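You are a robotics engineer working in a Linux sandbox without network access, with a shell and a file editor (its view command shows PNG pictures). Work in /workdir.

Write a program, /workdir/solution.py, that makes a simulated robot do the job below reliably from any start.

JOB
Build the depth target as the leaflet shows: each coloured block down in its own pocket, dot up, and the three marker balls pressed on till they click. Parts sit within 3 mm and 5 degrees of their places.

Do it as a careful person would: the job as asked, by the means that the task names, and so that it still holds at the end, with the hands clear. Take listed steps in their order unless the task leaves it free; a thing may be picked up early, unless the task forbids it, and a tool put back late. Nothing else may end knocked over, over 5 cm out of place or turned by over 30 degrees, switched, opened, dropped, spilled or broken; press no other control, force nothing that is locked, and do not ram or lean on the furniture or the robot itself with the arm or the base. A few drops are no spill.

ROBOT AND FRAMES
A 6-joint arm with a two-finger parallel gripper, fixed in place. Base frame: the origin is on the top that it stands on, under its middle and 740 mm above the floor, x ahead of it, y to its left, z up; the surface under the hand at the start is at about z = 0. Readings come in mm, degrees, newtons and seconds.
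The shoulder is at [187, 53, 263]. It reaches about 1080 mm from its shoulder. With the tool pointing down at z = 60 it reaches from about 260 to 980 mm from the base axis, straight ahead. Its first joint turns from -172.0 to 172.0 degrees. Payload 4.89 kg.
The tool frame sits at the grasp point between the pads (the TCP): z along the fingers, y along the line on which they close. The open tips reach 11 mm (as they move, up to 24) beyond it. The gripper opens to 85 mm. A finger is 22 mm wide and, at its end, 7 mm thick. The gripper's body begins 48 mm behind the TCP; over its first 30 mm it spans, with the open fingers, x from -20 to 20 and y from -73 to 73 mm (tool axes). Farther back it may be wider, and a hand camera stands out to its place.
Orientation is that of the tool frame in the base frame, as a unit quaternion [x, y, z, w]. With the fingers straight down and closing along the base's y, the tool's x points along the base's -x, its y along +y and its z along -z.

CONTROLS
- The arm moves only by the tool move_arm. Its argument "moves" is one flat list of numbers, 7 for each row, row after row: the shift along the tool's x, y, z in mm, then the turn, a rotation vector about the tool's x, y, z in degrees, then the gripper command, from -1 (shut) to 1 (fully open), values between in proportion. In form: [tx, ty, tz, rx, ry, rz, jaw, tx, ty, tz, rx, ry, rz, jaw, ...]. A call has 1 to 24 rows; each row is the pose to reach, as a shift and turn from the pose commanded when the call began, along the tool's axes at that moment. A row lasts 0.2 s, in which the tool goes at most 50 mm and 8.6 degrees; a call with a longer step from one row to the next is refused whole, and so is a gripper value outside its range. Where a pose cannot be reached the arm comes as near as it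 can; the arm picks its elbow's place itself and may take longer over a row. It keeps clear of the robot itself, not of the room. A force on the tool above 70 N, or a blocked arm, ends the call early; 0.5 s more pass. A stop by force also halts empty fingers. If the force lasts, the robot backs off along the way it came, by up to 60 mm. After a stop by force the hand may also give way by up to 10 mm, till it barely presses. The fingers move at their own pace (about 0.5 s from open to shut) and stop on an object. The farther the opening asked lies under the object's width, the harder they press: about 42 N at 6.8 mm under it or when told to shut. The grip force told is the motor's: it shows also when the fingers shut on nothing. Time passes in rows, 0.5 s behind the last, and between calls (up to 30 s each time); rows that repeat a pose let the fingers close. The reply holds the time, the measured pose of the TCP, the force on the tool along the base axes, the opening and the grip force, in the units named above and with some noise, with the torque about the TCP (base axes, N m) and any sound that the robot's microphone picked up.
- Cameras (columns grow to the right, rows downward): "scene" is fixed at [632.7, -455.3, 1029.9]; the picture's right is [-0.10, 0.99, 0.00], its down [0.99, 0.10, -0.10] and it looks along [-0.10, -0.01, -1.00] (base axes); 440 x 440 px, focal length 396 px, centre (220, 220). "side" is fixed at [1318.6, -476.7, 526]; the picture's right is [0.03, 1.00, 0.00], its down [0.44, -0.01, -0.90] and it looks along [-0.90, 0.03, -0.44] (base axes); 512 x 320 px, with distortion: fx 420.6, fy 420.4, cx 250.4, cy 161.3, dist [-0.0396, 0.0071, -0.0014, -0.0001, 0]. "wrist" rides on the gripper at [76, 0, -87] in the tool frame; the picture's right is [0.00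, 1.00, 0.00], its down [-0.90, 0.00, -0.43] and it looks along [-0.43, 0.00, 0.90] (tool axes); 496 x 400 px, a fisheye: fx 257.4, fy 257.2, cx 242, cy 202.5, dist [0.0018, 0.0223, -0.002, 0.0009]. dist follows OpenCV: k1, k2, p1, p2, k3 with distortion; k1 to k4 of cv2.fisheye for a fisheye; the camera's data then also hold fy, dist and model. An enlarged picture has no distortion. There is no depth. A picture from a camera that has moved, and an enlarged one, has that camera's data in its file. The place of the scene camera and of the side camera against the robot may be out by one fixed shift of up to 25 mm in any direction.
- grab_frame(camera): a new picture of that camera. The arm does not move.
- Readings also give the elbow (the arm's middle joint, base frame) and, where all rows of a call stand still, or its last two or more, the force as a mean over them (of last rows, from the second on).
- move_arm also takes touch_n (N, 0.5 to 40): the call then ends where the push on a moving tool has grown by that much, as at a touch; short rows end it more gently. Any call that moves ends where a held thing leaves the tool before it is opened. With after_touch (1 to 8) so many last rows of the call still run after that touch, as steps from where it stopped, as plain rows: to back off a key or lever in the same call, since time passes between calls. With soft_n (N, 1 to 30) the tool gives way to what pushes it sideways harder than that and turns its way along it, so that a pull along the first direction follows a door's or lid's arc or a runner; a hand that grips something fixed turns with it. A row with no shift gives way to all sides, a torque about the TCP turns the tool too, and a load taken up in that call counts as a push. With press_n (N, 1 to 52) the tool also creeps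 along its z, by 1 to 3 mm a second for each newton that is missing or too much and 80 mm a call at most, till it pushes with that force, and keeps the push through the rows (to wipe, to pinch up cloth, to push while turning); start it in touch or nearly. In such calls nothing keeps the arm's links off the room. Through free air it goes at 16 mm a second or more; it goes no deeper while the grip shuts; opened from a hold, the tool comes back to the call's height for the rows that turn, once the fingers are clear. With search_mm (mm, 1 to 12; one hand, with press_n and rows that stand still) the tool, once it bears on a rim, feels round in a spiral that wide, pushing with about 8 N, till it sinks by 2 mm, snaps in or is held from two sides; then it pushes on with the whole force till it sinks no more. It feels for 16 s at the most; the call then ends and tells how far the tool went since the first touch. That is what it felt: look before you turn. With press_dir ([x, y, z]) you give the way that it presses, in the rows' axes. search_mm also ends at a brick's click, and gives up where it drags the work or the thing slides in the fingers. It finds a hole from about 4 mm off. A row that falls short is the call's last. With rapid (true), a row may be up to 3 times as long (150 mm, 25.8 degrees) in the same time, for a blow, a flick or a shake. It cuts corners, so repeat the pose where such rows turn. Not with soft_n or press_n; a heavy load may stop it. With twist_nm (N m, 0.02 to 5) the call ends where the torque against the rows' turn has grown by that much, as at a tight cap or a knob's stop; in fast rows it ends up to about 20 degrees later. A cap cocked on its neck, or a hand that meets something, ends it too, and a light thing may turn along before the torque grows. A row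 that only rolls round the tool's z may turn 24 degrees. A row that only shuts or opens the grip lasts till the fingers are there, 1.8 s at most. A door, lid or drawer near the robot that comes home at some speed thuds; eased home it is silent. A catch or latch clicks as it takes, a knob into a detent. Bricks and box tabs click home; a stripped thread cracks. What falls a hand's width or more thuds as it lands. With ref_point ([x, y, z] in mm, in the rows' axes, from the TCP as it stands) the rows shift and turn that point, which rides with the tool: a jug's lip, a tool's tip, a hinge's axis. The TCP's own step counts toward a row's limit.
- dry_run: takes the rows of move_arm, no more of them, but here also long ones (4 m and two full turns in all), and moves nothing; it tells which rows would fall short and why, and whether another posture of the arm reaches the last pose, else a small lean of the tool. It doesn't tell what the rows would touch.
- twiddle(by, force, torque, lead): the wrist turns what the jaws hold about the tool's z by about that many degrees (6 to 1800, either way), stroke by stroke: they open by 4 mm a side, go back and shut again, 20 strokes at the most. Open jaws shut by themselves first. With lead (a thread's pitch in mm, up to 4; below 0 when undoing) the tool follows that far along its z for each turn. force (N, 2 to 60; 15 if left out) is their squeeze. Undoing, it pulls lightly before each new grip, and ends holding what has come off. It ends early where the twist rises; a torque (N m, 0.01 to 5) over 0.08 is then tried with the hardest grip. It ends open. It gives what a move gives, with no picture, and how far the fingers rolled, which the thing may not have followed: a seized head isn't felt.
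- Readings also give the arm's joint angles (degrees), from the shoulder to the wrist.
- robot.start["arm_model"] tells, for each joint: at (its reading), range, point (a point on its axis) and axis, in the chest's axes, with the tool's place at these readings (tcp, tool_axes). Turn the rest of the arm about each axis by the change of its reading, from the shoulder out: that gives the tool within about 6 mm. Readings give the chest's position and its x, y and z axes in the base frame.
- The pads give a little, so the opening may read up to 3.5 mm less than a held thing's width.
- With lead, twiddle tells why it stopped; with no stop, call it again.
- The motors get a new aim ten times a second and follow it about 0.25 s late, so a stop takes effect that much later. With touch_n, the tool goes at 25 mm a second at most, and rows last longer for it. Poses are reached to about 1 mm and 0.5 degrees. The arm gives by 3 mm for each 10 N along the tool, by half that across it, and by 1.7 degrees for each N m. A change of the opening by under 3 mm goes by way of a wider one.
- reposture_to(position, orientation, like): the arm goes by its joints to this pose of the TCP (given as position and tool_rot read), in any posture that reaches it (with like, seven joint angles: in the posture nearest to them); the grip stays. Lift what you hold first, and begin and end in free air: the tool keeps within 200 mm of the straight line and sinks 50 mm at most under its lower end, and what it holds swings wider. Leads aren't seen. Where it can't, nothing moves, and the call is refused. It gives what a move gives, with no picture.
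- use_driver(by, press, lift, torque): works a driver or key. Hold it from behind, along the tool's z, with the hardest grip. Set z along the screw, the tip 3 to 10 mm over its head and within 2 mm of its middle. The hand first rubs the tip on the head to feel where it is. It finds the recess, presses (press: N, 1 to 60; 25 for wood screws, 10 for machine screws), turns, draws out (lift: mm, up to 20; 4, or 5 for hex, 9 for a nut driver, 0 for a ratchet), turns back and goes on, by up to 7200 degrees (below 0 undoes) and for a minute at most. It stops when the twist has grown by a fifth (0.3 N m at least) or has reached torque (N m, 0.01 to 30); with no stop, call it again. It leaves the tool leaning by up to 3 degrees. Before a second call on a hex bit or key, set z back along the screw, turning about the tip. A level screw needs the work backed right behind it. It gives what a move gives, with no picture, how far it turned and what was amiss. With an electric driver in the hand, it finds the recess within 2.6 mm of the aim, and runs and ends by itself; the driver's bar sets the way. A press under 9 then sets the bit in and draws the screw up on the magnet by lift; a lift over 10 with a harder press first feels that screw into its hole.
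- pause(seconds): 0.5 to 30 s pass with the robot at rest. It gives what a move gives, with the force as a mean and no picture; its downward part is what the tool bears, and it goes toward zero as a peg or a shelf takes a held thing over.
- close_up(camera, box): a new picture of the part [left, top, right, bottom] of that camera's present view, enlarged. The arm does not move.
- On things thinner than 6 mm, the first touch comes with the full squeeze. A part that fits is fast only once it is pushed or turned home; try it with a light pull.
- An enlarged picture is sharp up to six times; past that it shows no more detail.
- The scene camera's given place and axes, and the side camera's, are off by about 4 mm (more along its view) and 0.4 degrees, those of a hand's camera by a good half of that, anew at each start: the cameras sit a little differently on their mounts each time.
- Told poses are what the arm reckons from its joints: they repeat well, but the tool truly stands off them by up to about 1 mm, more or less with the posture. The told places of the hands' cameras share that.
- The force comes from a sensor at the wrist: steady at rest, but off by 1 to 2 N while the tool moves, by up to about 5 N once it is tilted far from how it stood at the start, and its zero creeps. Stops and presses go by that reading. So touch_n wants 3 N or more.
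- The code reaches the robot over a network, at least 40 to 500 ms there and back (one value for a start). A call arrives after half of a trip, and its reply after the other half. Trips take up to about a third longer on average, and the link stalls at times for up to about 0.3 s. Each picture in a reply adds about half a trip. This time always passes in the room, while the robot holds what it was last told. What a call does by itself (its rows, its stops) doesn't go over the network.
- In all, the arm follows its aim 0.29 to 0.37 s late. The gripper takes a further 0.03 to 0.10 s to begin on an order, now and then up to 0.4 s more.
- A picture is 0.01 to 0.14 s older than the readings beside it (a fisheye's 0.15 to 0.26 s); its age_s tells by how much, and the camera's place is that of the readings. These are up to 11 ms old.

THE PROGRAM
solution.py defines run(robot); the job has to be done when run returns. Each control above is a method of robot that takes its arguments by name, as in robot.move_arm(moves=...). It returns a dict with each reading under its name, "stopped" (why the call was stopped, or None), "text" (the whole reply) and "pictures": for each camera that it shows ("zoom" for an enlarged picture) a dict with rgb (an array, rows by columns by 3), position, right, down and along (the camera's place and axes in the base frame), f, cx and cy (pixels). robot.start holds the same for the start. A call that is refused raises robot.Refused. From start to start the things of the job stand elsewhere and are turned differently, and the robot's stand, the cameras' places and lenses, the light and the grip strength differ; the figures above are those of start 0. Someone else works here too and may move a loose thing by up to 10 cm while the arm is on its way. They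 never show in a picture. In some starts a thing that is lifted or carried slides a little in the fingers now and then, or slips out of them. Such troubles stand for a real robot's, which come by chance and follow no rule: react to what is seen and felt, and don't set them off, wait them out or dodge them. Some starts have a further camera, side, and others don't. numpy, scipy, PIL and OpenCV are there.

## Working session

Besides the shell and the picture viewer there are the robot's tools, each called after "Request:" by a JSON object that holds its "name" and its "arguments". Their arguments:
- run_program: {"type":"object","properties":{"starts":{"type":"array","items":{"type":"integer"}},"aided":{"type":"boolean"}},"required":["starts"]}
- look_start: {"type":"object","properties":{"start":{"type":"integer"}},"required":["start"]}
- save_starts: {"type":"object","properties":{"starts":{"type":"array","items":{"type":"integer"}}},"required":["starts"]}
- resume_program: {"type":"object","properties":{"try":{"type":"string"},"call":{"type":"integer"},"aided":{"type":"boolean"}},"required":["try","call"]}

Start 0 reads:
time_s: 0.0
position: [362.7, -378.6, 366.4]
tool_rot: [0.0, 1.0, 0.001, -0.001]
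contact_force: [0.0, 0.0, 0.0]
torque: [0.0, 0.0, 0.0]
grip_width: 85.2
grip_force: 0.0
joint angles: [-67.3, -2.1, 0.0, 103.8, 101.6, 90.0, -67.3]
elbow: [59.0, 19.2, 688.1]
chest position: [-1.6, 1.4, 263.1]
chest axes: [[1.0, 0.0004, 0.0], [-0.0004, 1.0, 0.0], [0.0, 0.0, 1.0]]
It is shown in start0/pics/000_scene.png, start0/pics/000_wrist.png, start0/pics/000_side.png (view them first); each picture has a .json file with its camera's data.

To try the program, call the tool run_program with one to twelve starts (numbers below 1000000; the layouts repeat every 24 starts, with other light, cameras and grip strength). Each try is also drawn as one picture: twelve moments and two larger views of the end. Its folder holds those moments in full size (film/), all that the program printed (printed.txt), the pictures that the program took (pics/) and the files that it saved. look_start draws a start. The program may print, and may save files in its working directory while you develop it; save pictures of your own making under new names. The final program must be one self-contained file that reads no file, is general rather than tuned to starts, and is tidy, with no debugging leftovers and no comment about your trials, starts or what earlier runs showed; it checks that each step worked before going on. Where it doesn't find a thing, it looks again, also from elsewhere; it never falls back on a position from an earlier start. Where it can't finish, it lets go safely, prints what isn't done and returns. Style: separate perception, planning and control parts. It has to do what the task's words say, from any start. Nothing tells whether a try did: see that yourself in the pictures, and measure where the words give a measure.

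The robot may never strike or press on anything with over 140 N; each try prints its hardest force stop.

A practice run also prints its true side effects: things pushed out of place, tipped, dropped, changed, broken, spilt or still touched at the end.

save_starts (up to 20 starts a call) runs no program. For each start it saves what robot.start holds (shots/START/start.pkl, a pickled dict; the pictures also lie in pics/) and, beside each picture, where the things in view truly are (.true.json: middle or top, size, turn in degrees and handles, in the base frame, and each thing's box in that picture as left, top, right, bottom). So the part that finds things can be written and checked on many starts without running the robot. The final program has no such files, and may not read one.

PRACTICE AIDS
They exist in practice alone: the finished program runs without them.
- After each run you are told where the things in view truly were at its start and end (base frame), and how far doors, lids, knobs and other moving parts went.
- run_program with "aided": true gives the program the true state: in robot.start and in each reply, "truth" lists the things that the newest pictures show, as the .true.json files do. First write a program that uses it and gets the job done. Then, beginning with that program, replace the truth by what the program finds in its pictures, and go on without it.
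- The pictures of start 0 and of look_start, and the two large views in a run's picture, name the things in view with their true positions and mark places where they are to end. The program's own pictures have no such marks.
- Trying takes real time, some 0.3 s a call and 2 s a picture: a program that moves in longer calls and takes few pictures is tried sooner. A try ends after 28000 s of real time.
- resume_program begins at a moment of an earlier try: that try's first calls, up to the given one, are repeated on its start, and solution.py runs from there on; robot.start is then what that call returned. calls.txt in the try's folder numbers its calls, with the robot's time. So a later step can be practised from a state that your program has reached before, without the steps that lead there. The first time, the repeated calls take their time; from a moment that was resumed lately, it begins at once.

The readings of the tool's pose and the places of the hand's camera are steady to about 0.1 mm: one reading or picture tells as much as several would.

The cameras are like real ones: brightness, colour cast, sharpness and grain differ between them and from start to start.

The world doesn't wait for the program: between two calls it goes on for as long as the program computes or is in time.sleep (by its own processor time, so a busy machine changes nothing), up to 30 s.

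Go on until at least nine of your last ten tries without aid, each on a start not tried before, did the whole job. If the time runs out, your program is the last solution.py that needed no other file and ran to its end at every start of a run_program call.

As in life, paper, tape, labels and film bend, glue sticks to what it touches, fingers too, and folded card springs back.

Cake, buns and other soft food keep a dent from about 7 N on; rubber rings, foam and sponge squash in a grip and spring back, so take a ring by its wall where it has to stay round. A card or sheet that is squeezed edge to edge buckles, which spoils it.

```bash
cd /workdir; ls -laR . | head -60; cat start0/pics/*.json; nproc; free -g; python3 -V
```

```text
.:
total 16
drwxr-xr-x  4 agent agent 4096 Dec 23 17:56 .
drwxr-xr-x 22 root  root  4096 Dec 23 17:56 ..
drwxr-xr-x  2 agent agent 4096 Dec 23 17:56 pics
drwxr-xr-x  3 agent agent 4096 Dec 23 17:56 start0

./pics:
total 8
drwxr-xr-x 2 agent agent 4096 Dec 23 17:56 .
drwxr-xr-x 4 agent agent 4096 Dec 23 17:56 ..

./start0:
total 12
drwxr-xr-x 3 agent agent 4096 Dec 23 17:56 .
drwxr-xr-x 4 agent agent 4096 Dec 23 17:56 ..
drwxr-xr-x 2 agent agent 4096 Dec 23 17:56 pics

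./start0/pics:
total 888
drwxr-xr-x 2 agent agent   4096 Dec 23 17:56 .
drwxr-xr-x 3 agent agent   4096 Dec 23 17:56 ..
-rw-r--r-- 1 agent agent    197 Jan  1  1970 000_scene.json
-rw-r--r-- 1 agent agent 309325 Jan  1  1970 000_scene.png
-rw-r--r-- 1 agent agent    275 Jan  1  1970 000_side.json
-rw-r--r-- 1 agent agent 273797 Jan  1  1970 000_side.png
-rw-r--r-- 1 agent agent    269 Jan  1  1970 000_wrist.json
-rw-r--r-- 1 agent agent 300402 Jan  1  1970 000_wrist.png
{"position": [632.7, -455.3, 1029.9], "right": [-0.1049, 0.9945, 0.0], "down": [0.9896, 0.1044, -0.0993], "along": [-0.0988, -0.0104, -0.9951], "f": 396.3, "cx": 220.0, "cy": 220.0, "age_s": 0.107}{"position": [1318.6, -476.7, 526.0], "right": [0.0316, 0.9995, 0.0], "down": [0.4389, -0.0139, -0.8984], "along": [-0.898, 0.0284, -0.4391], "f": 420.6, "cx": 250.4, "cy": 161.3, "fy": 420.4, "dist": [-0.0396, 0.0071, -0.0014, -0.0001, 0], "model": "radial", "age_s": 0.107}{"position": [286.7, -378.9, 453.2], "right": [-0.0009, 1.0, 0.0021], "down": [0.9025, -0.0002, 0.4307], "along": [0.4307, 0.0023, -0.9025], "f": 257.4, "cx": 242.0, "cy": 202.5, "fy": 257.2, "dist": [0.0018, 0.0223, -0.002, 0.0009], "model": "fisheye", "age_s": 0.173}2
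               total        used        free      shared  buff/cache   available
Mem:               3           0           3           0           0           3
Swap:              0           0           0
Python 3.13.15
```

View /workdir/start0/pics/000_scene.png

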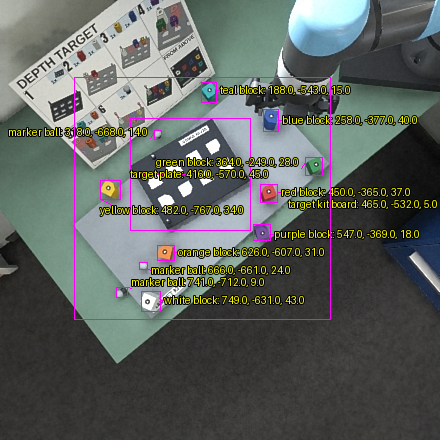

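View /workdir/start0/pics/000_wrist.png

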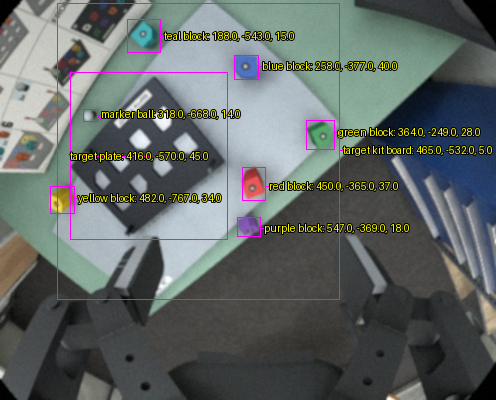

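View /workdir/start0/pics/000_side.png

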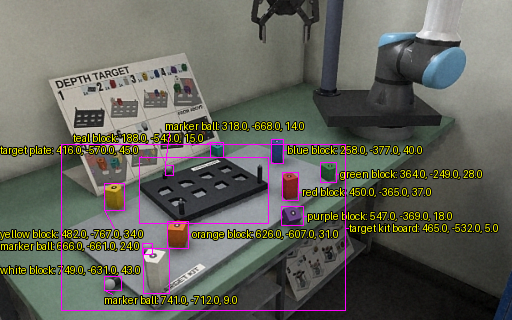

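Request:
{"name": "save_starts", "arguments": {"starts": [0,1,2,3,4,5,6,7,8,9,10,11]}}

```text
shots/0: start.pkl, pics/000_scene.true.json, pics/000_wrist.true.json, pics/000_side.true.json
shots/1: start.pkl, pics/000_scene.true.json, pics/000_wrist.true.json, pics/000_side.true.json
shots/2: start.pkl, pics/000_scene.true.json, pics/000_wrist.true.json, pics/000_side.true.json
shots/3: start.pkl, pics/000_scene.true.json, pics/000_wrist.true.json, pics/000_side.true.json
shots/4: start.pkl, pics/000_scene.true.json, pics/000_wrist.true.json, pics/000_side.true.json
shots/5: start.pkl, pics/000_scene.true.json, pics/000_wrist.true.json, pics/000_side.true.json
shots/6: start.pkl, pics/000_scene.true.json, pics/000_wrist.true.json, pics/000_side.true.json
shots/7: start.pkl, pics/000_scene.true.json, pics/000_wrist.true.json, pics/000_side.true.json
shots/8: start.pkl, pics/000_scene.true.json, pics/000_wrist.true.json, pics/000_side.true.json
shots/9: start.pkl, pics/000_scene.true.json, pics/000_wrist.true.json, pics/000_side.true.json
shots/10: start.pkl, pics/000_scene.true.json, pics/000_wrist.true.json, pics/000_side.true.json
shots/11: start.pkl, pics/000_scene.true.json, pics/000_wrist.true.json, pics/000_side.true.json
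```

```bash
cd /workdir; ls -R shots | head -30; cat shots/0/pics/000_scene.true.json; echo; python3 -c "
import pickle
d=pickle.load(open('shots/0/start.pkl','rb'))
for k,v in d.items():
    if k=='pictures':
        for c,p in v.items(): print(c,{a:(b if a!='rgb' else b.shape) for a,b in p.items()})
    else: print(k,v)
"; pip list 2>/dev/null
```

```text
shots:
0
1
10
11
2
3
4
5
6
7
8
9

shots/0:
pics
start.pkl

shots/0/pics:
000_scene.json
000_scene.png
000_scene.true.json
000_side.json
000_side.png
000_side.true.json
000_wrist.json
000_wrist.png
000_wrist.true.json

shots/1:
{"time_s": 0.0, "things": [{"name": "target plate", "centre": [416.0, -570.0, 45.0], "size": [250.0, 194.0, 70.0], "yaw": -53.0, "tilt": 0, "foot_top_z": [10.0, 80.0], "box": [130, 118, 250, 230]}, {"name": "white block", "centre": [749.0, -631.0, 43.0], "size": [32.0, 32.0, 66.0], "yaw": -107.0, "tilt": 0, "foot_top_z": [10.0, 76.0], "box": [141, 291, 160, 311]}, {"name": "red block", "centre": [450.0, -365.0, 37.0], "size": [32.0, 32.0, 54.0], "yaw": -155.0, "tilt": 0, "foot_top_z": [10.0, 64.0], "box": [260, 184, 277, 202]}, {"name": "blue block", "centre": [258.0, -377.0, 40.0], "size": [32.0, 32.0, 60.0], "yaw": -93.0, "tilt": 0, "foot_top_z": [10.0, 70.0], "box": [263, 109, 278, 131]}, {"name": "yellow block", "centre": [482.0, -767.0, 34.0], "size": [32.0, 32.0, 48.0], "yaw": 67.0, "tilt": 0, "foot_top_z": [10.0, 58.0], "box": [100, 180, 120, 199]}, {"name": "green block", "centre": [364.0, -249.0, 28.0], "size": [32.0, 32.0, 36.0], "yaw": 29.0, "tilt": 0, "foot_top_z": [10.0, 46.0], "box": [305, 157, 322, 175]}, {"name": "purple block", "centre": [547.0, -369.0, 18.0], "size": [32.0, 32.0, 24.0], "yaw": 113.0, "tilt": 33, "foot_top_z": [-1.0, 37.0], "box": [253, 224, 270, 240]}, {"name":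 "orange block", "centre": [626.0, -607.0, 31.0], "size": [32.0, 32.0, 42.0], "yaw": 173.0, "tilt": 0, "foot_top_z": [10.0, 52.0], "box": [157, 245, 174, 260]}, {"name": "teal block", "centre": [188.0, -543.0, 15.0], "size": [32.0, 32.0, 30.0], "yaw": 42.0, "tilt": 0, "foot_top_z": [0.0, 30.0], "box": [201, 82, 216, 102]}, {"name": "marker ball", "centre": [741.0, -712.0, 9.0], "size": [19.0, 19.0, 28.0], "yaw": 52.0, "tilt": 83, "foot_top_z": [-4.0, 23.0], "box": [116, 287, 127, 297]}, {"name": "marker ball", "centre": [666.0, -661.0, 24.0], "size": [19.0, 19.0, 28.0], "yaw": -102.0, "tilt": 0, "foot_top_z": [10.0, 38.0], "box": [139, 262, 147, 269]}, {"name": "marker ball", "centre": [318.0, -668.0, 14.0], "size": [19.0, 19.0, 28.0], "yaw": -169.0, "tilt": 0, "foot_top_z": [0.0, 28.0], "box": [154, 130, 161, 139]}, {"name": "target kit board", "centre": [465.0, -532.0, 5.0], "size": [620.0, 320.0, 10.0], "yaw": 137.0, "tilt": 0, "foot_top_z": [0.0, 10.0], "box": [74, 77, 330, 319]}]}
stopped None
text time_s: 0.0
position: [362.7, -378.6, 366.4]
tool_rot: [0.0, 1.0, 0.001, -0.001]
contact_force: [0.0, 0.0, 0.0]
torque: [0.0, 0.0, 0.0]
grip_width: 85.2
grip_force: 0.0
joint angles: [-67.3, -2.1, 0.0, 103.8, 101.6, 90.0, -67.3]
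elbow: [59.0, 19.2, 688.1]
chest position: [-1.6, 1.4, 263.1]
chest axes: [[1.0, 0.0004, 0.0], [-0.0004, 1.0, 0.0], [0.0, 0.0, 1.0]]
time_s 0.0
position [362.7, -378.6, 366.4]
tool_rot [0.0, 1.0, 0.001, -0.001]
contact_force [0.0, 0.0, 0.0]
torque [0.0, 0.0, 0.0]
grip_width 85.2
grip_force 0.0
joint angles [-67.3, -2.1, 0.0, 103.8, 101.6, 90.0, -67.3]
elbow [59.0, 19.2, 688.1]
chest position [-1.6, 1.4, 263.1]
chest axes [[1.0, 0.0004, 0.0], [-0.0004, 1.0, 0.0], [0.0, 0.0, 1.0]]
scene {'position': array([ 632.7, -455.3, 1029.9]), 'right': array([-0.1049,  0.9945,  0.    ]), 'down': array([ 0.9896,  0.1044, -0.0993]), 'along': array([-0.0988, -0.0104, -0.9951]), 'f': 396.3, 'cx': 220.0, 'cy': 220.0, 'age_s': 0.107, 'rgb': (440, 440, 3)}
wrist {'position': array([ 286.7, -378.9,  453.2]), 'right': array([-9.0e-04,  1.0e+00,  2.1e-03]), 'down': array([ 9.025e-01, -2.000e-04,  4.307e-01]), 'along': array([ 0.4307,  0.0023, -0.9025]), 'f': 257.4, 'cx': 242.0, 'cy': 202.5, 'fy': 257.2, 'dist': array([ 0.0018,  0.0223, -0.002 ,  0.0009]), 'model': 'fisheye', 'age_s': 0.173, 'rgb': (400, 496, 3)}
side {'position': array([1318.6, -476.7,  526. ]), 'right': array([0.0316, 0.9995, 0.    ]), 'down': array([ 0.4389, -0.0139, -0.8984]), 'along': array([-0.898 ,  0.0284, -0.4391]), 'f': 420.6, 'cx': 250.4, 'cy': 161.3, 'fy': 420.4, 'dist': array([-0.0396,  0.0071, -0.0014, -0.0001,  0.    ]), 'model': 'radial', 'age_s': 0.107, 'rgb': (320, 512, 3)}
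arm_model {'at': [-67.32, -2.11, 0.0, 103.77, 101.57, 90.05, -67.33], 'range': [[-170.0, 170.0], [-95.0, 112.0], [0.0, 0.0], [2.0, 164.0], [-66.0, 273.0], [-170.0, 170.0], [-175.0, 175.0]], 'point': [[60.0, 0.0, 0.0], [187.3, 53.2, 0.0], [187.3, 53.2, 0.0], [60.4, 17.1, 424.7], [208.4, -337.1, 345.5], [325.6, -288.1, 345.5], [364.0, -380.3, 245.3]], 'axis': [[0.0, 0.0, 1.0], [0.9227, 0.3855, 0.0], [0.0, 0.0, 0.0], [0.9227, 0.3855, 0.0], [-0.9227, -0.3855, 0.0], [-0.3855, 0.9227, 0.0017], [-0.0014, 0.0012, -1.0]], 'slides': [False, False, False, False, False, False, False], 'tcp': [363.8, -380.1, 103.3], 'tool_axes': [[-1.0, -0.0001, 0.0014], [-0.0001, 1.0, 0.0012], [-0.0014, 0.0012, -1.0]]}
```

```bash
cd /workdir; python3 -c "
import json
for s in range(12):
    d=json.load(open(f'shots/{s}/pics/000_scene.true.json'))
    print('start',s)
    for t in d['things']:
        print('   ',t['name'],t['centre'],t['size'],t['yaw'],t['tilt'],t['foot_top_z'], [k for k in t if k not in ('name','centre','size','yaw','tilt','foot_top_z','box')])
"
python3 -c "
import cv2,numpy as np,scipy;print(cv2.__version__,np.__version__,scipy.__version__)
ims=[cv2.imread(f'shots/{s}/pics/000_scene.png') for s in range(12)]
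print([i.shape for i in ims])
ims=[cv2.resize(i,(440,440)) for i in ims]
cv2.imwrite('m.png',np.vstack([np.hstack(ims[i*4:i*4+4]) for i in range(3)]))
"
```

```text
start 0
    target plate [416.0, -570.0, 45.0] [250.0, 194.0, 70.0] -53.0 0 [10.0, 80.0] []
    white block [749.0, -631.0, 43.0] [32.0, 32.0, 66.0] -107.0 0 [10.0, 76.0] []
    red block [450.0, -365.0, 37.0] [32.0, 32.0, 54.0] -155.0 0 [10.0, 64.0] []
    blue block [258.0, -377.0, 40.0] [32.0, 32.0, 60.0] -93.0 0 [10.0, 70.0] []
    yellow block [482.0, -767.0, 34.0] [32.0, 32.0, 48.0] 67.0 0 [10.0, 58.0] []
    green block [364.0, -249.0, 28.0] [32.0, 32.0, 36.0] 29.0 0 [10.0, 46.0] []
    purple block [547.0, -369.0, 18.0] [32.0, 32.0, 24.0] 113.0 33 [-1.0, 37.0] []
    orange block [626.0, -607.0, 31.0] [32.0, 32.0, 42.0] 173.0 0 [10.0, 52.0] []
    teal block [188.0, -543.0, 15.0] [32.0, 32.0, 30.0] 42.0 0 [0.0, 30.0] []
    marker ball [741.0, -712.0, 9.0] [19.0, 19.0, 28.0] 52.0 83 [-4.0, 23.0] []
    marker ball [666.0, -661.0, 24.0] [19.0, 19.0, 28.0] -102.0 0 [10.0, 38.0] []
    marker ball [318.0, -668.0, 14.0] [19.0, 19.0, 28.0] -169.0 0 [0.0, 28.0] []
    target kit board [465.0, -532.0, 5.0] [620.0, 320.0, 10.0] 137.0 0 [0.0, 10.0] []
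start 1
    target plate [758.0, -83.0, 45.0] [250.0, 194.0, 70.0] -1.0 0 [10.0, 80.0] []
    white block [1013.0, -7.0, 43.0] [32.0, 32.0, 66.0] 163.0 0 [10.0, 76.0] []
    red block [570.0, -32.0, 37.0] [32.0, 32.0, 54.0] -40.0 0 [10.0, 64.0] []
    blue block [410.0, -229.0, 30.0] [32.0, 32.0, 60.0] -108.0 0 [0.0, 60.0] []
    yellow block [897.0, -249.0, 24.0] [32.0, 32.0, 48.0] -147.0 0 [0.0, 48.0] []
    green block [643.0, 83.0, 28.0] [32.0, 32.0, 36.0] 124.0 0 [10.0, 46.0] []
    purple block [993.0, -161.0, 22.0] [32.0, 32.0, 24.0] 75.0 0 [10.0, 34.0] []
    orange block [930.0, -96.0, 31.0] [32.0, 32.0, 42.0] -85.0 0 [10.0, 52.0] []
    teal block [379.0, 45.0, 15.0] [32.0, 32.0, 30.0] 106.0 0 [0.0, 30.0] []
    marker ball [595.0, 127.0, 24.0] [19.0, 19.0, 28.0] 113.0 0 [10.0, 38.0] []
    marker ball [662.0, -228.0, 14.0] [19.0, 19.0, 28.0] 164.0 0 [0.0, 28.0] []
    marker ball [714.0, -229.0, 14.0] [19.0, 19.0, 28.0] 50.0 0 [0.0, 28.0] []
    leaflet [684.0, -398.0, 133.0] [420.0, 193.0, 265.0] 180.0 0 [0.0, 265.0] []
    target kit board [735.0, -26.0, 5.0] [620.0, 320.0, 10.0] -179.0 0 [0.0, 10.0] []
start 2
    target plate [520.0, -428.0, 45.0] [250.0, 194.0, 70.0] 135.0 0 [10.0, 80.0] []
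    white block [849.0, -626.0, 15.0] [32.0, 32.0, 66.0] -128.0 90 [-8.0, 38.0] []
    red block [511.0, -159.0, 37.0] [32.0, 32.0, 54.0] -123.0 0 [10.0, 64.0] []
    blue block [307.0, -228.0, 40.0] [32.0, 32.0, 60.0] 172.0 0 [10.0, 70.0] []
    yellow block [587.0, -737.0, 15.0] [32.0, 32.0, 48.0] 121.0 90 [-8.0, 38.0] []
    green block [603.0, -266.0, 28.0] [32.0, 32.0, 36.0] 37.0 0 [10.0, 46.0] []
    purple block [655.0, -308.0, 22.0] [32.0, 32.0, 24.0] 107.0 0 [10.0, 34.0] []
    orange block [542.0, -646.0, 21.0] [32.0, 32.0, 42.0] -126.0 0 [0.0, 42.0] []
    teal block [332.0, -146.0, 15.0] [32.0, 32.0, 30.0] 102.0 0 [0.0, 30.0] []
    marker ball [756.0, -678.0, 14.0] [19.0, 19.0, 28.0] -70.0 0 [0.0, 28.0] []
    marker ball [781.0, -458.0, 24.0] [19.0, 19.0, 28.0] -32.0 0 [10.0, 38.0] []
    marker ball [570.0, -220.0, 24.0] [19.0, 19.0, 28.0] 68.0 0 [10.0, 38.0] []
    target kit board [548.0, -399.0, 5.0] [620.0, 320.0, 10.0] 135.0 0 [0.0, 10.0] []
start 3
    target plate [670.0, -85.0, 45.0] [250.0, 194.0, 70.0] 180.0 0 [10.0, 80.0] []
    white block [965.0, 9.0, 43.0] [32.0, 32.0, 66.0] 64.0 0 [10.0, 76.0] []
    red block [613.0, -244.0, 27.0] [32.0, 32.0, 54.0] -26.0 0 [0.0, 54.0] []
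    blue block [697.0, -229.0, 30.0] [32.0, 32.0, 60.0] -85.0 0 [0.0, 60.0] []
    yellow block [1024.0, -44.0, 16.0] [32.0, 32.0, 48.0] 128.0 90 [0.0, 32.0] []
    green block [432.0, -121.0, 28.0] [32.0, 32.0, 36.0] -69.0 0 [10.0, 46.0] []
    purple block [854.0, -249.0, 12.0] [32.0, 32.0, 24.0] 26.0 0 [0.0, 24.0] []
    orange block [998.0, -170.0, 21.0] [32.0, 32.0, 42.0] 120.0 0 [0.0, 42.0] []
    teal block [328.0, -178.0, 15.0] [32.0, 32.0, 30.0] 69.0 0 [0.0, 30.0] []
    marker ball [517.0, -54.0, 24.0] [19.0, 19.0, 28.0] 77.0 0 [10.0, 38.0] []
    marker ball [847.0, -157.0, 24.0] [19.0, 19.0, 28.0] -164.0 0 [10.0, 38.0] []
    marker ball [592.0, 111.0, 24.0] [19.0, 19.0, 28.0] -106.0 0 [10.0, 38.0] []
    target kit board [670.0, -45.0, 5.0] [620.0, 320.0, 10.0] -180.0 0 [0.0, 10.0] []
    leaflet [680.0, -393.0, 133.0] [420.0, 193.0, 265.0] 177.0 0 [0.0, 265.0] []
start 4
    target plate [505.0, -356.0, 45.0] [250.0, 194.0, 70.0] 135.0 0 [10.0, 80.0] []
    white block [555.0, -561.0, 43.0] [32.0, 32.0, 66.0] -136.0 0 [10.0, 76.0] []
    red block [246.0, -184.0, 37.0] [32.0, 32.0, 54.0] -42.0 0 [10.0, 64.0] []
    blue block [294.0, -368.0, 30.0] [32.0, 32.0, 60.0] -71.0 0 [0.0, 60.0] []
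    yellow block [725.0, -407.0, 34.0] [32.0, 32.0, 48.0] 12.0 0 [10.0, 58.0] []
    green block [375.0, -84.0, 28.0] [32.0, 32.0, 36.0] -49.0 0 [10.0, 46.0] []
    purple block [597.0, -148.0, 18.0] [32.0, 32.0, 24.0] 104.0 20 [-1.0, 37.0] []
    orange block [824.0, -462.0, 31.0] [32.0, 32.0, 42.0] -58.0 0 [10.0, 52.0] []
    teal block [544.0, -81.0, 15.0] [32.0, 32.0, 30.0] -126.0 0 [0.0, 30.0] []
    marker ball [751.0, -569.0, 9.0] [19.0, 19.0, 28.0] -156.0 84 [-3.0, 22.0] []
    marker ball [623.0, -286.0, 24.0] [19.0, 19.0, 28.0] 121.0 0 [10.0, 38.0] []
    marker ball [677.0, -251.0, 24.0] [19.0, 19.0, 28.0] -60.0 0 [10.0, 38.0] []
    leaflet [298.0, -624.0, 133.0] [420.0, 193.0, 265.0] 135.0 0 [0.0, 265.0] []
start 5
    target plate [719.0, -85.0, 45.0] [250.0, 194.0, 70.0] -180.0 0 [10.0, 80.0] []
    white block [1008.0, -53.0, 43.0] [32.0, 32.0, 66.0] -25.0 0 [10.0, 76.0] []
    red block [734.0, 55.0, 37.0] [32.0, 32.0, 54.0] 88.0 0 [10.0, 64.0] []
    blue block [508.0, 60.0, 40.0] [32.0, 32.0, 60.0] 58.0 0 [10.0, 70.0] []
    yellow block [797.0, -245.0, 24.0] [32.0, 32.0, 48.0] -58.0 0 [0.0, 48.0] []
    green block [374.0, -131.0, 16.0] [32.0, 32.0, 36.0] -37.0 90 [0.0, 32.0] []
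    purple block [944.0, 20.0, 22.0] [32.0, 32.0, 24.0] -1.0 0 [10.0, 34.0] []
    orange block [998.0, 34.0, 31.0] [32.0, 32.0, 42.0] 140.0 0 [10.0, 52.0] []
    teal block [654.0, -239.0, 15.0] [32.0, 32.0, 30.0] -89.0 0 [0.0, 30.0] []
    marker ball [890.0, -198.0, 24.0] [19.0, 19.0, 28.0] 57.0 0 [10.0, 38.0] []
    marker ball [394.0, 61.0, 14.0] [19.0, 19.0, 28.0] 117.0 0 [0.0, 28.0] []
    marker ball [924.0, 76.0, 24.0] [19.0, 19.0, 28.0] 95.0 0 [10.0, 38.0] []
    target kit board [719.0, -45.0, 5.0] [620.0, 320.0, 10.0] -180.0 0 [0.0, 10.0] []
start 6
    target plate [379.0, -498.0, 45.0] [250.0, 194.0, 70.0] 135.0 0 [10.0, 80.0] []
    white block [452.0, -684.0, 43.0] [32.0, 32.0, 66.0] -58.0 0 [10.0, 76.0] []
    red block [171.0, -293.0, 37.0] [32.0, 32.0, 54.0] -160.0 0 [10.0, 64.0] []
    blue block [151.0, -427.0, 40.0] [32.0, 32.0, 60.0] 53.0 0 [10.0, 70.0] []
    yellow block [495.0, -634.0, 34.0] [32.0, 32.0, 48.0] -109.0 0 [10.0, 58.0] []
    green block [315.0, -326.0, 28.0] [32.0, 32.0, 36.0] -167.0 0 [10.0, 46.0] []
    purple block [599.0, -767.0, 12.0] [32.0, 32.0, 24.0] 95.0 0 [0.0, 24.0] []
    orange block [649.0, -601.0, 31.0] [32.0, 32.0, 42.0] -85.0 0 [10.0, 52.0] []
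    teal block [396.0, -257.0, 25.0] [32.0, 32.0, 30.0] -31.0 0 [10.0, 40.0] []
    marker ball [558.0, -418.0, 24.0] [19.0, 19.0, 28.0] 112.0 0 [10.0, 38.0] []
    marker ball [236.0, -176.0, 14.0] [19.0, 19.0, 28.0] -160.0 0 [0.0, 28.0] []
    marker ball [481.0, -298.0, 9.0] [19.0, 19.0, 28.0] -64.0 83 [-5.0, 23.0] []
start 7
    target plate [719.0, -135.0, 45.0] [250.0, 194.0, 70.0] -180.0 0 [10.0, 80.0] []
    white block [950.0, -295.0, 33.0] [32.0, 32.0, 66.0] -131.0 0 [0.0, 66.0] []
    red block [488.0, 45.0, 37.0] [32.0, 32.0, 54.0] -51.0 0 [10.0, 64.0] []
    blue block [537.0, -40.0, 40.0] [32.0, 32.0, 60.0] 166.0 0 [10.0, 70.0] []
    yellow block [1017.0, -190.0, 34.0] [32.0, 32.0, 48.0] 153.0 0 [10.0, 58.0] []
    green block [603.0, 42.0, 28.0] [32.0, 32.0, 36.0] 113.0 0 [10.0, 46.0] []
    purple block [974.0, 30.0, 22.0] [32.0, 32.0, 24.0] 54.0 0 [10.0, 34.0] []
    orange block [818.0, -303.0, 21.0] [32.0, 32.0, 42.0] -84.0 0 [0.0, 42.0] []
    teal block [569.0, -277.0, 15.0] [32.0, 32.0, 30.0] -157.0 0 [0.0, 30.0] []
    marker ball [859.0, 63.0, 24.0] [19.0, 19.0, 28.0] 55.0 0 [10.0, 38.0] []
    marker ball [671.0, 84.0, 14.0] [19.0, 19.0, 28.0] -77.0 0 [0.0, 28.0] []
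    marker ball [747.0, 4.0, 24.0] [19.0, 19.0, 28.0] 132.0 0 [10.0, 38.0] []
    target kit board [719.0, -95.0, 5.0] [620.0, 320.0, 10.0] -180.0 0 [0.0, 10.0] []
    leaflet [768.0, -452.0, 133.0] [420.0, 193.0, 265.0] 178.0 0 [0.0, 265.0] []
start 8
    target plate [570.0, 165.0, 45.0] [250.0, 194.0, 70.0] -180.0 0 [10.0, 80.0] []
    white block [810.0, 255.0, 43.0] [32.0, 32.0, 66.0] 112.0 0 [10.0, 76.0] []
    red block [310.0, 309.0, 37.0] [32.0, 32.0, 54.0] 123.0 0 [10.0, 64.0] []
    blue block [600.0, 3.0, 30.0] [32.0, 32.0, 60.0] -4.0 0 [0.0, 60.0] []
    yellow block [929.0, 293.0, 16.0] [32.0, 32.0, 48.0] 130.0 90 [0.0, 32.0] []
    green block [452.0, 329.0, 28.0] [32.0, 32.0, 36.0] -8.0 0 [10.0, 46.0] []
    purple block [912.0, 85.0, 12.0] [32.0, 32.0, 24.0] -166.0 0 [0.0, 24.0] []
    orange block [707.0, 15.0, 21.0] [32.0, 32.0, 42.0] 172.0 0 [0.0, 42.0] []
    teal block [363.0, 180.0, 25.0] [32.0, 32.0, 30.0] 49.0 0 [10.0, 40.0] []
    marker ball [756.0, 319.0, 24.0] [19.0, 19.0, 28.0] 5.0 0 [10.0, 38.0] []
    marker ball [728.0, 139.0, 24.0] [19.0, 19.0, 28.0] -125.0 0 [10.0, 38.0] []
    marker ball [729.0, 362.0, 24.0] [19.0, 19.0, 28.0] -52.0 0 [10.0, 38.0] []
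    leaflet [520.0, -136.0, 133.0] [420.0, 193.0, 265.0] 178.0 0 [0.0, 265.0] []
    target kit board [570.0, 205.0, 5.0] [620.0, 320.0, 10.0] -180.0 0 [0.0, 10.0] []
start 9
    target plate [367.0, -545.0, 45.0] [250.0, 194.0, 70.0] -57.0 0 [10.0, 80.0] []
    white block [535.0, -773.0, 43.0] [32.0, 32.0, 66.0] -139.0 0 [10.0, 76.0] []
    red block [365.0, -289.0, 37.0] [32.0, 32.0, 54.0] -112.0 0 [10.0, 64.0] []
    blue block [203.0, -406.0, 40.0] [32.0, 32.0, 60.0] 41.0 0 [10.0, 70.0] []
    yellow block [594.0, -660.0, 34.0] [32.0, 32.0, 48.0] 175.0 0 [10.0, 58.0] []
    green block [305.0, -239.0, 28.0] [32.0, 32.0, 36.0] -98.0 0 [10.0, 46.0] []
    purple block [668.0, -643.0, 22.0] [32.0, 32.0, 24.0] 88.0 0 [10.0, 34.0] []
    orange block [538.0, -892.0, 15.0] [32.0, 32.0, 42.0] -145.0 90 [-8.0, 38.0] []
    teal block [118.0, -502.0, 15.0] [32.0, 32.0, 30.0] 167.0 0 [0.0, 30.0] []
    marker ball [574.0, -462.0, 14.0] [19.0, 19.0, 28.0] -2.0 0 [0.0, 28.0] []
    marker ball [236.0, -367.0, 24.0] [19.0, 19.0, 28.0] 14.0 0 [10.0, 38.0] []
    marker ball [514.0, -403.0, 14.0] [19.0, 19.0, 28.0] 155.0 0 [0.0, 28.0] []
start 10
    target plate [602.0, -119.0, 45.0] [250.0, 194.0, 70.0] 109.0 0 [10.0, 80.0] []
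    white block [894.0, 59.0, 43.0] [32.0, 32.0, 66.0] -160.0 0 [10.0, 76.0] []
    red block [428.0, -125.0, 37.0] [32.0, 32.0, 54.0] -107.0 0 [10.0, 64.0] []
    blue block [408.0, -220.0, 30.0] [32.0, 32.0, 60.0] 44.0 0 [0.0, 60.0] []
    yellow block [852.0, -127.0, 34.0] [32.0, 32.0, 48.0] -177.0 0 [10.0, 58.0] []
    green block [382.0, 28.0, 28.0] [32.0, 32.0, 36.0] -139.0 0 [10.0, 46.0] []
    purple block [922.0, -229.0, 12.0] [32.0, 32.0, 24.0] -113.0 0 [0.0, 24.0] []
    orange block [963.0, -99.0, 21.0] [32.0, 32.0, 42.0] -118.0 0 [0.0, 42.0] []
    teal block [363.0, -72.0, 25.0] [32.0, 32.0, 30.0] -29.0 0 [10.0, 40.0] []
    marker ball [939.0, 11.0, 14.0] [19.0, 19.0, 28.0] 140.0 0 [0.0, 28.0] []
    marker ball [553.0, 101.0, 24.0] [19.0, 19.0, 28.0] 24.0 0 [10.0, 38.0] []
    marker ball [401.0, 90.0, 24.0] [19.0, 19.0, 28.0] 68.0 0 [10.0, 38.0] []
    target kit board [620.0, -45.0, 5.0] [620.0, 320.0, 10.0] 180.0 0 [0.0, 10.0] []
start 11
    target plate [523.0, -428.0, 45.0] [250.0, 194.0, 70.0] 132.0 0 [10.0, 80.0] []
    white block [375.0, -566.0, 33.0] [32.0, 32.0, 66.0] -180.0 0 [0.0, 66.0] []
    red block [349.0, -347.0, 37.0] [32.0, 32.0, 54.0] -95.0 0 [10.0, 64.0] []
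    blue block [267.0, -367.0, 40.0] [32.0, 32.0, 60.0] 163.0 0 [10.0, 70.0] []
    yellow block [532.0, -710.0, 24.0] [32.0, 32.0, 48.0] 69.0 0 [0.0, 48.0] []
    green block [235.0, -438.0, 18.0] [32.0, 32.0, 36.0] -14.0 0 [0.0, 36.0] []
    purple block [653.0, -667.0, 22.0] [32.0, 32.0, 24.0] -142.0 0 [10.0, 34.0] []
    orange block [652.0, -296.0, 16.0] [32.0, 32.0, 42.0] 73.0 90 [0.0, 32.0] []
    teal block [330.0, -462.0, 25.0] [32.0, 32.0, 30.0] -5.0 0 [10.0, 40.0] []
    marker ball [667.0, -758.0, 24.0] [19.0, 19.0, 28.0] -160.0 0 [10.0, 38.0] []
    marker ball [402.0, -187.0, 24.0] [19.0, 19.0, 28.0] 30.0 0 [10.0, 38.0] []
    marker ball [612.0, -285.0, 14.0] [19.0, 19.0, 28.0] -12.0 0 [0.0, 28.0] []
    leaflet [334.0, -737.0, 133.0] [420.0, 193.0, 265.0] 136.0 0 [0.0, 265.0] []
4.12.0 2.3.5 1.16.1
[(440, 440, 3), (440, 440, 3), (440, 440, 3), (440, 440, 3), (440, 440, 3), (440, 440, 3), (440, 440, 3), (440, 440, 3), (440, 440, 3), (440, 440, 3), (440, 440, 3), (440, 440, 3)]
```

View /workdir/m.png

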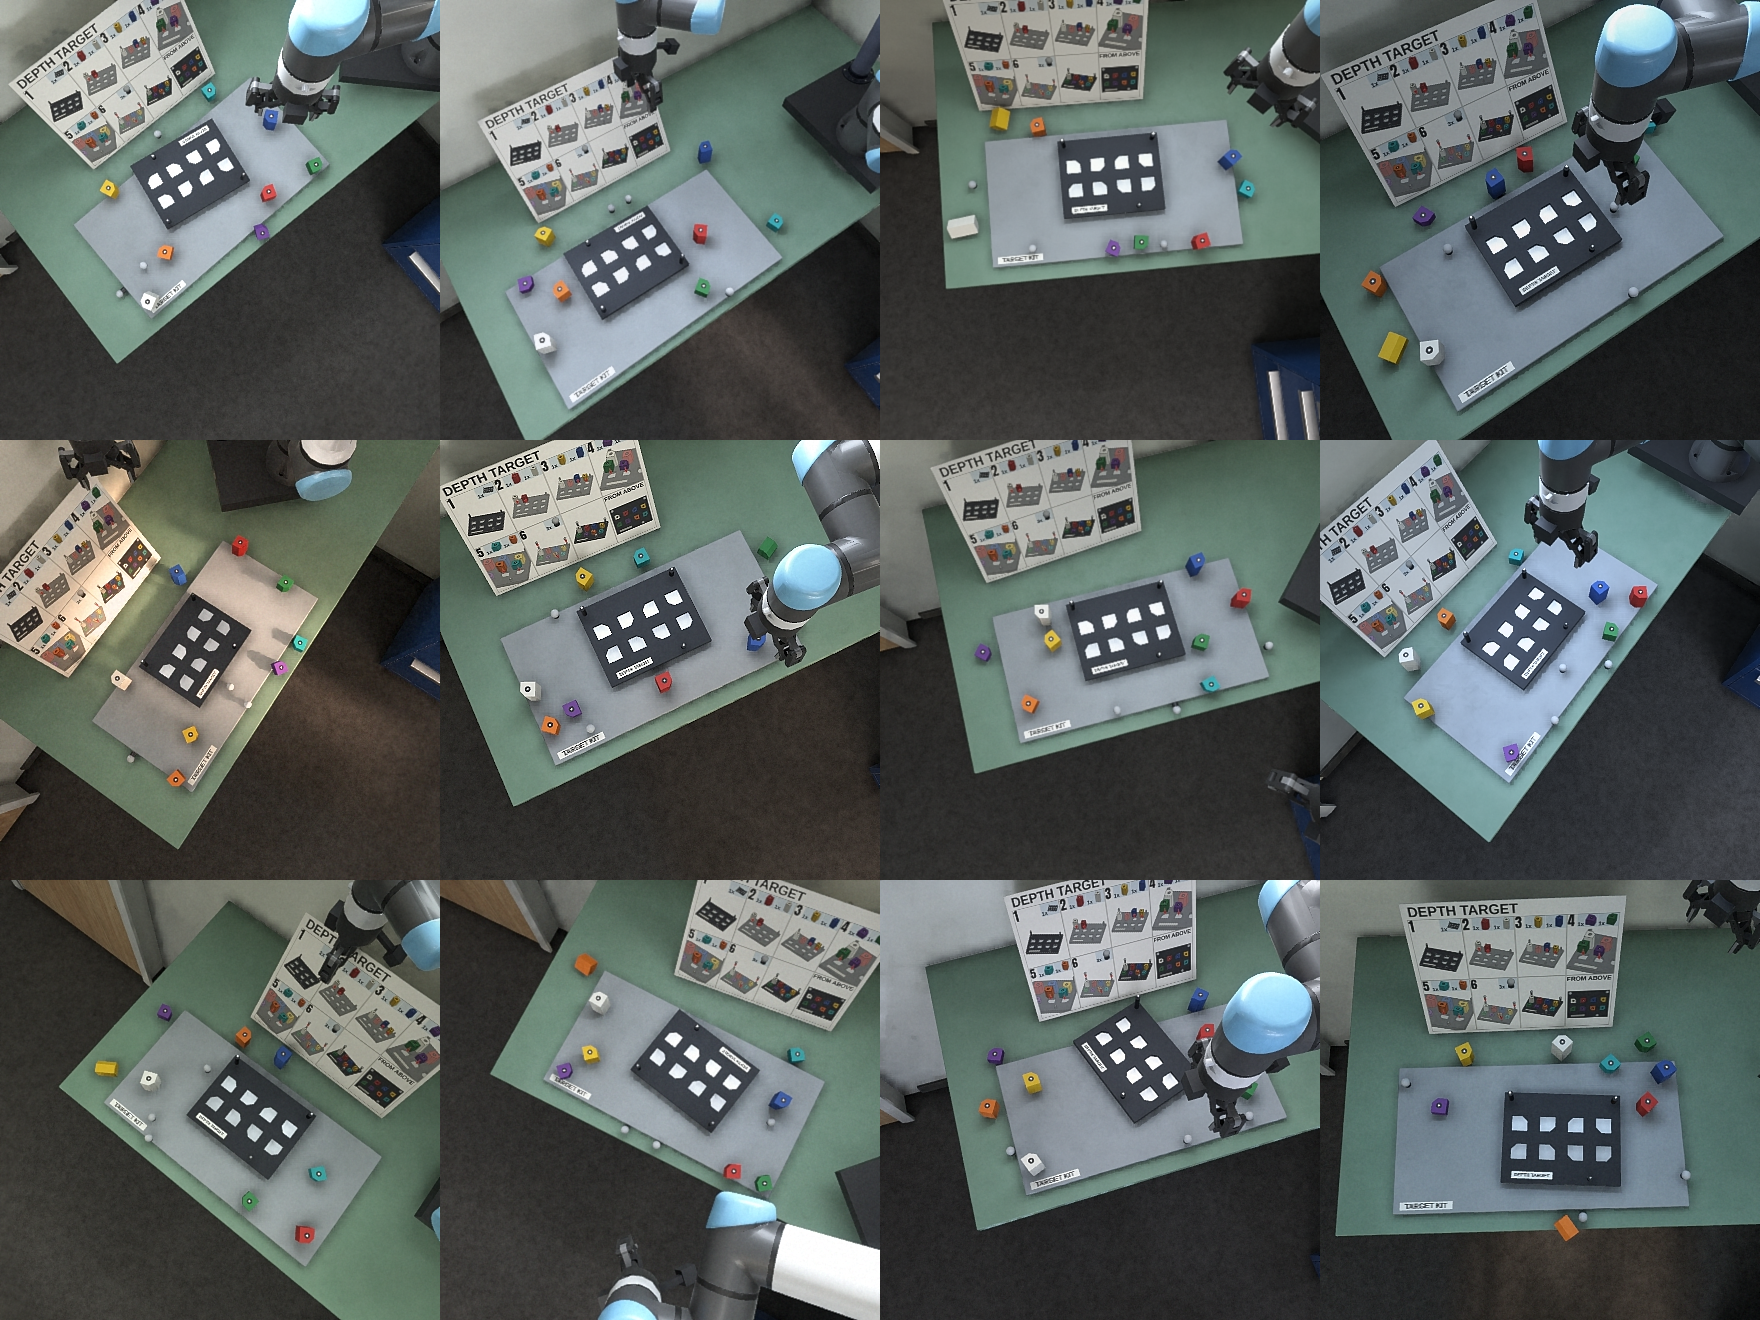

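Request:
{"name": "save_starts", "arguments": {"starts": [12,13,14,15,16,17,18,19,20,21,22,23]}}

```text
shots/12: start.pkl, pics/000_scene.true.json, pics/000_wrist.true.json, pics/000_side.true.json
shots/13: start.pkl, pics/000_scene.true.json, pics/000_wrist.true.json, pics/000_side.true.json
shots/14: start.pkl, pics/000_scene.true.json, pics/000_wrist.true.json, pics/000_side.true.json
shots/15: start.pkl, pics/000_scene.true.json, pics/000_wrist.true.json, pics/000_side.true.json
shots/16: start.pkl, pics/000_scene.true.json, pics/000_wrist.true.json, pics/000_side.true.json
shots/17: start.pkl, pics/000_scene.true.json, pics/000_wrist.true.json, pics/000_side.true.json
shots/18: start.pkl, pics/000_scene.true.json, pics/000_wrist.true.json, pics/000_side.true.json
shots/19: start.pkl, pics/000_scene.true.json, pics/000_wrist.true.json, pics/000_side.true.json
shots/20: start.pkl, pics/000_scene.true.json, pics/000_wrist.true.json, pics/000_side.true.json
shots/21: start.pkl, pics/000_scene.true.json, pics/000_wrist.true.json, pics/000_side.true.json
shots/22: start.pkl, pics/000_scene.true.json, pics/000_wrist.true.json, pics/000_side.true.json
shots/23: start.pkl, pics/000_scene.true.json, pics/000_wrist.true.json, pics/000_side.true.json
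```

```bash
cd /workdir; cat > solution.py <<'E'
import numpy as np, cv2, json
def run(robot):
    print(robot.start['truth'])
    for i,(cam,box) in enumerate([('scene',[70,10,190,130]),('scene',[190,10,310,130]),('scene',[70,70,190,190]),('scene',[190,70,310,190]),('scene',[170,200,310,320]),('scene',[240,110,313,183]),('scene',[300,300,373,373])]):
        r=robot.close_up(camera=cam,box=box)
        p=r['pictures']['zoom']
        print({k:(v if k!='rgb' else v.shape) for k,v in p.items()})
        print(r['text'])
E
```

```text
(no output)
```

Request:
{"name": "run_program", "arguments": {"starts": [11], "aided": true}}

```text
start 11: the program ran to its end; ended at 1 s after 7 calls; force stops 0; side effects: none; picture: runs/003_start11/film.png
truly, at the start (base frame, mm): target plate middle [523.0, -428.0, 45.0], turned 132.0 degrees; white block middle [375.0, -566.0, 33.0], turned -180.0 degrees; red block middle [349.0, -347.0, 37.0], turned -95.0 degrees; blue block middle [267.0, -367.0, 40.0], turned 163.0 degrees; yellow block middle [532.0, -710.0, 24.0], turned 69.0 degrees; green block middle [235.0, -438.0, 18.0], turned -14.0 degrees; purple block middle [653.0, -667.0, 22.0], turned -142.0 degrees; orange block middle [652.0, -296.0, 16.0], turned 73.0 degrees; teal block middle [330.0, -462.0, 25.0], turned -5.0 degrees; marker ball middle [667.0, -758.0, 24.0], turned -160.0 degrees; marker ball middle [402.0, -187.0, 24.0], turned 30.0 degrees; marker ball middle [612.0, -285.0, 14.0], turned -12.0 degrees; leaflet middle [334.0, -737.0, 133.0], turned 136.0 degrees
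truly, at the end (base frame, mm): target plate middle [523.0, -428.0, 45.0], turned 132.0 degrees; white block middle [375.0, -566.0, 33.0], turned -180.0 degrees; red block middle [349.0, -347.0, 37.0], turned -95.0 degrees; blue block middle [267.0, -367.0, 40.0], turned 163.0 degrees; yellow block middle [532.0, -710.0, 24.0], turned 69.0 degrees; green block middle [235.0, -438.0, 18.0], turned -14.0 degrees; purple block middle [653.0, -667.0, 22.0], turned -142.0 degrees; orange block middle [652.0, -296.0, 16.0], turned 73.0 degrees; teal block middle [330.0, -462.0, 25.0], turned -5.0 degrees; marker ball middle [667.0, -758.0, 24.0], turned -160.0 degrees; marker ball middle [402.0, -187.0, 24.0], turned 30.0 degrees; marker ball middle [612.0, -285.0, 14.0], turned -12.0 degrees; leaflet middle [334.0, -737.0, 133.0], turned 136.0 degrees
.0, -187.0, 24.0], 'size': [19.0, 19.0, 28.0], 'yaw': 30.0, 'tilt': 0, 'foot_top_z': [10.0, 38.0]}, {'name': 'marker ball', 'centre': [612.0, -285.0, 14.0], 'size': [19.0, 19.0, 28.0], 'yaw': -12.0, 'tilt': 0, 'foot_top_z': [0.0, 28.0]}, {'name': 'leaflet', 'centre': [334.0, -737.0, 133.0], 'size': [420.0, 193.0, 265.0], 'yaw': 136.0, 'tilt': 0, 'foot_top_z': [0.0, 265.0]}]
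{'position': array([ 684.9, -344.4, 1020.4]), 'right': array([-0.6882,  0.7255,  0.    ]), 'down': array([ 0.7033,  0.6671, -0.2457]), 'along': array([-0.1783, -0.1691, -0.9693]), 'f': 1760.0, 'cx': 550.0, 'cy': 770.0, 'age_s': 0.133, 'rgb': (440, 440, 3)}
3.67 times; it has an f, cx and cy of its own
{'position': array([ 684.9, -344.4, 1020.4]), 'right': array([-0.6882,  0.7255,  0.    ]), 'down': array([ 0.7033,  0.6671, -0.2457]), 'along': array([-0.1783, -0.1691, -0.9693]), 'f': 1760.0, 'cx': 110.0, 'cy': 770.0, 'age_s': 0.123, 'rgb': (440, 440, 3)}
3.67 times; it has an f, cx and cy of its own
{'position': array([ 684.9, -344.4, 1020.4]), 'right': array([-0.6882,  0.7255,  0.    ]), 'down': array([ 0.7033,  0.6671, -0.2457]), 'along': array([-0.1783, -0.1691, -0.9693]), 'f': 1760.0, 'cx': 550.0, 'cy': 550.0, 'age_s': 0.114, 'rgb': (440, 440, 3)}
3.67 times; it has an f, cx and cy of its own
{'position': array([ 684.9, -344.4, 1020.4]), 'right': array([-0.6882,  0.7255,  0.    ]), 'down': array([ 0.7033,  0.6671, -0.2457]), 'along': array([-0.1783, -0.1691, -0.9693]), 'f': 1760.0, 'cx': 110.0, 'cy': 550.0, 'age_s': 0.138, 'rgb': (440, 440, 3)}
3.67 times; it has an f, cx and cy of its own
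{'position': array([ 684.9, -344.4, 1020.4]), 'right': array([-0.6882,  0.7255,  0.    ]), 'down': array([ 0.7033,  0.6671, -0.2457]), 'along': array([-0.1783, -0.1691, -0.9693]), 'f': 1508.6, 'cx': 157.1, 'cy': 94.3, 'age_s': 0.118, 'rgb': (440, 440, 3)}
3.14 times; it has an f, cx and cy of its own
{'position': array([ 684.9, -344.4, 1020.4]), 'right': array([-0.6882,  0.7255,  0.    ]), 'down': array([ 0.7033,  0.6671, -0.2457]), 'along': array([-0.1783, -0.1691, -0.9693]), 'f': 2893.2, 'cx': -120.5, 'cy': 663.0, 'age_s': 0.118, 'rgb': (440, 440, 3)}
6.03 times; it has an f, cx and cy of its own
{'position': array([ 684.9, -344.4, 1020.4]), 'right': array([-0.6882,  0.7255,  0.    ]), 'down': array([ 0.7033,  0.6671, -0.2457]), 'along': array([-0.1783, -0.1691, -0.9693]), 'f': 2893.2, 'cx': -482.2, 'cy': -482.2, 'age_s': 0.109, 'rgb': (440, 440, 3)}
6.03 times; it has an f, cx and cy of its own
```

```bash
cd /workdir; ls -R runs/003_start11; cat runs/003_start11/calls.txt; python3 -c "
import cv2,numpy as np,glob
f=sorted(glob.glob('runs/003_start11/pics/*zoom*.png'));print(f)
ims=[cv2.resize(cv2.imread(x),(660,660),interpolation=cv2.INTER_CUBIC) for x in f]
cv2.imwrite('m.png',np.vstack([np.hstack([ims[0],ims[1],ims[4]]),np.hstack([ims[2],ims[3],ims[5]])]))
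"
```

```text
runs/003_start11:
calls.txt
film
film.png
pics
printed.txt
solution.py

runs/003_start11/film:
00_0s.png
01_0s.png
02_0s.png
03_0s.png
04_0s.png
05_0s.png
06_1s.png
07_1s.png
08_1s.png
09_1s.png
10_1s.png
11_1s.png

runs/003_start11/pics:
000_scene.json
000_scene.png
000_side.json
000_side.png
000_wrist.json
000_wrist.png
001_zoom.json
001_zoom.png
002_zoom.json
002_zoom.png
003_zoom.json
003_zoom.png
004_zoom.json
004_zoom.png
005_zoom.json
005_zoom.png
006_zoom.json
006_zoom.png
007_zoom.json
007_zoom.png
1 0.0 s close_up
2 0.1 s close_up
3 0.2 s close_up
4 0.3 s close_up
5 0.4 s close_up
6 0.5 s close_up
7 0.6 s close_up
['runs/003_start11/pics/001_zoom.png', 'runs/003_start11/pics/002_zoom.png', 'runs/003_start11/pics/003_zoom.png', 'runs/003_start11/pics/004_zoom.png', 'runs/003_start11/pics/005_zoom.png', 'runs/003_start11/pics/006_zoom.png', 'runs/003_start11/pics/007_zoom.png']
```

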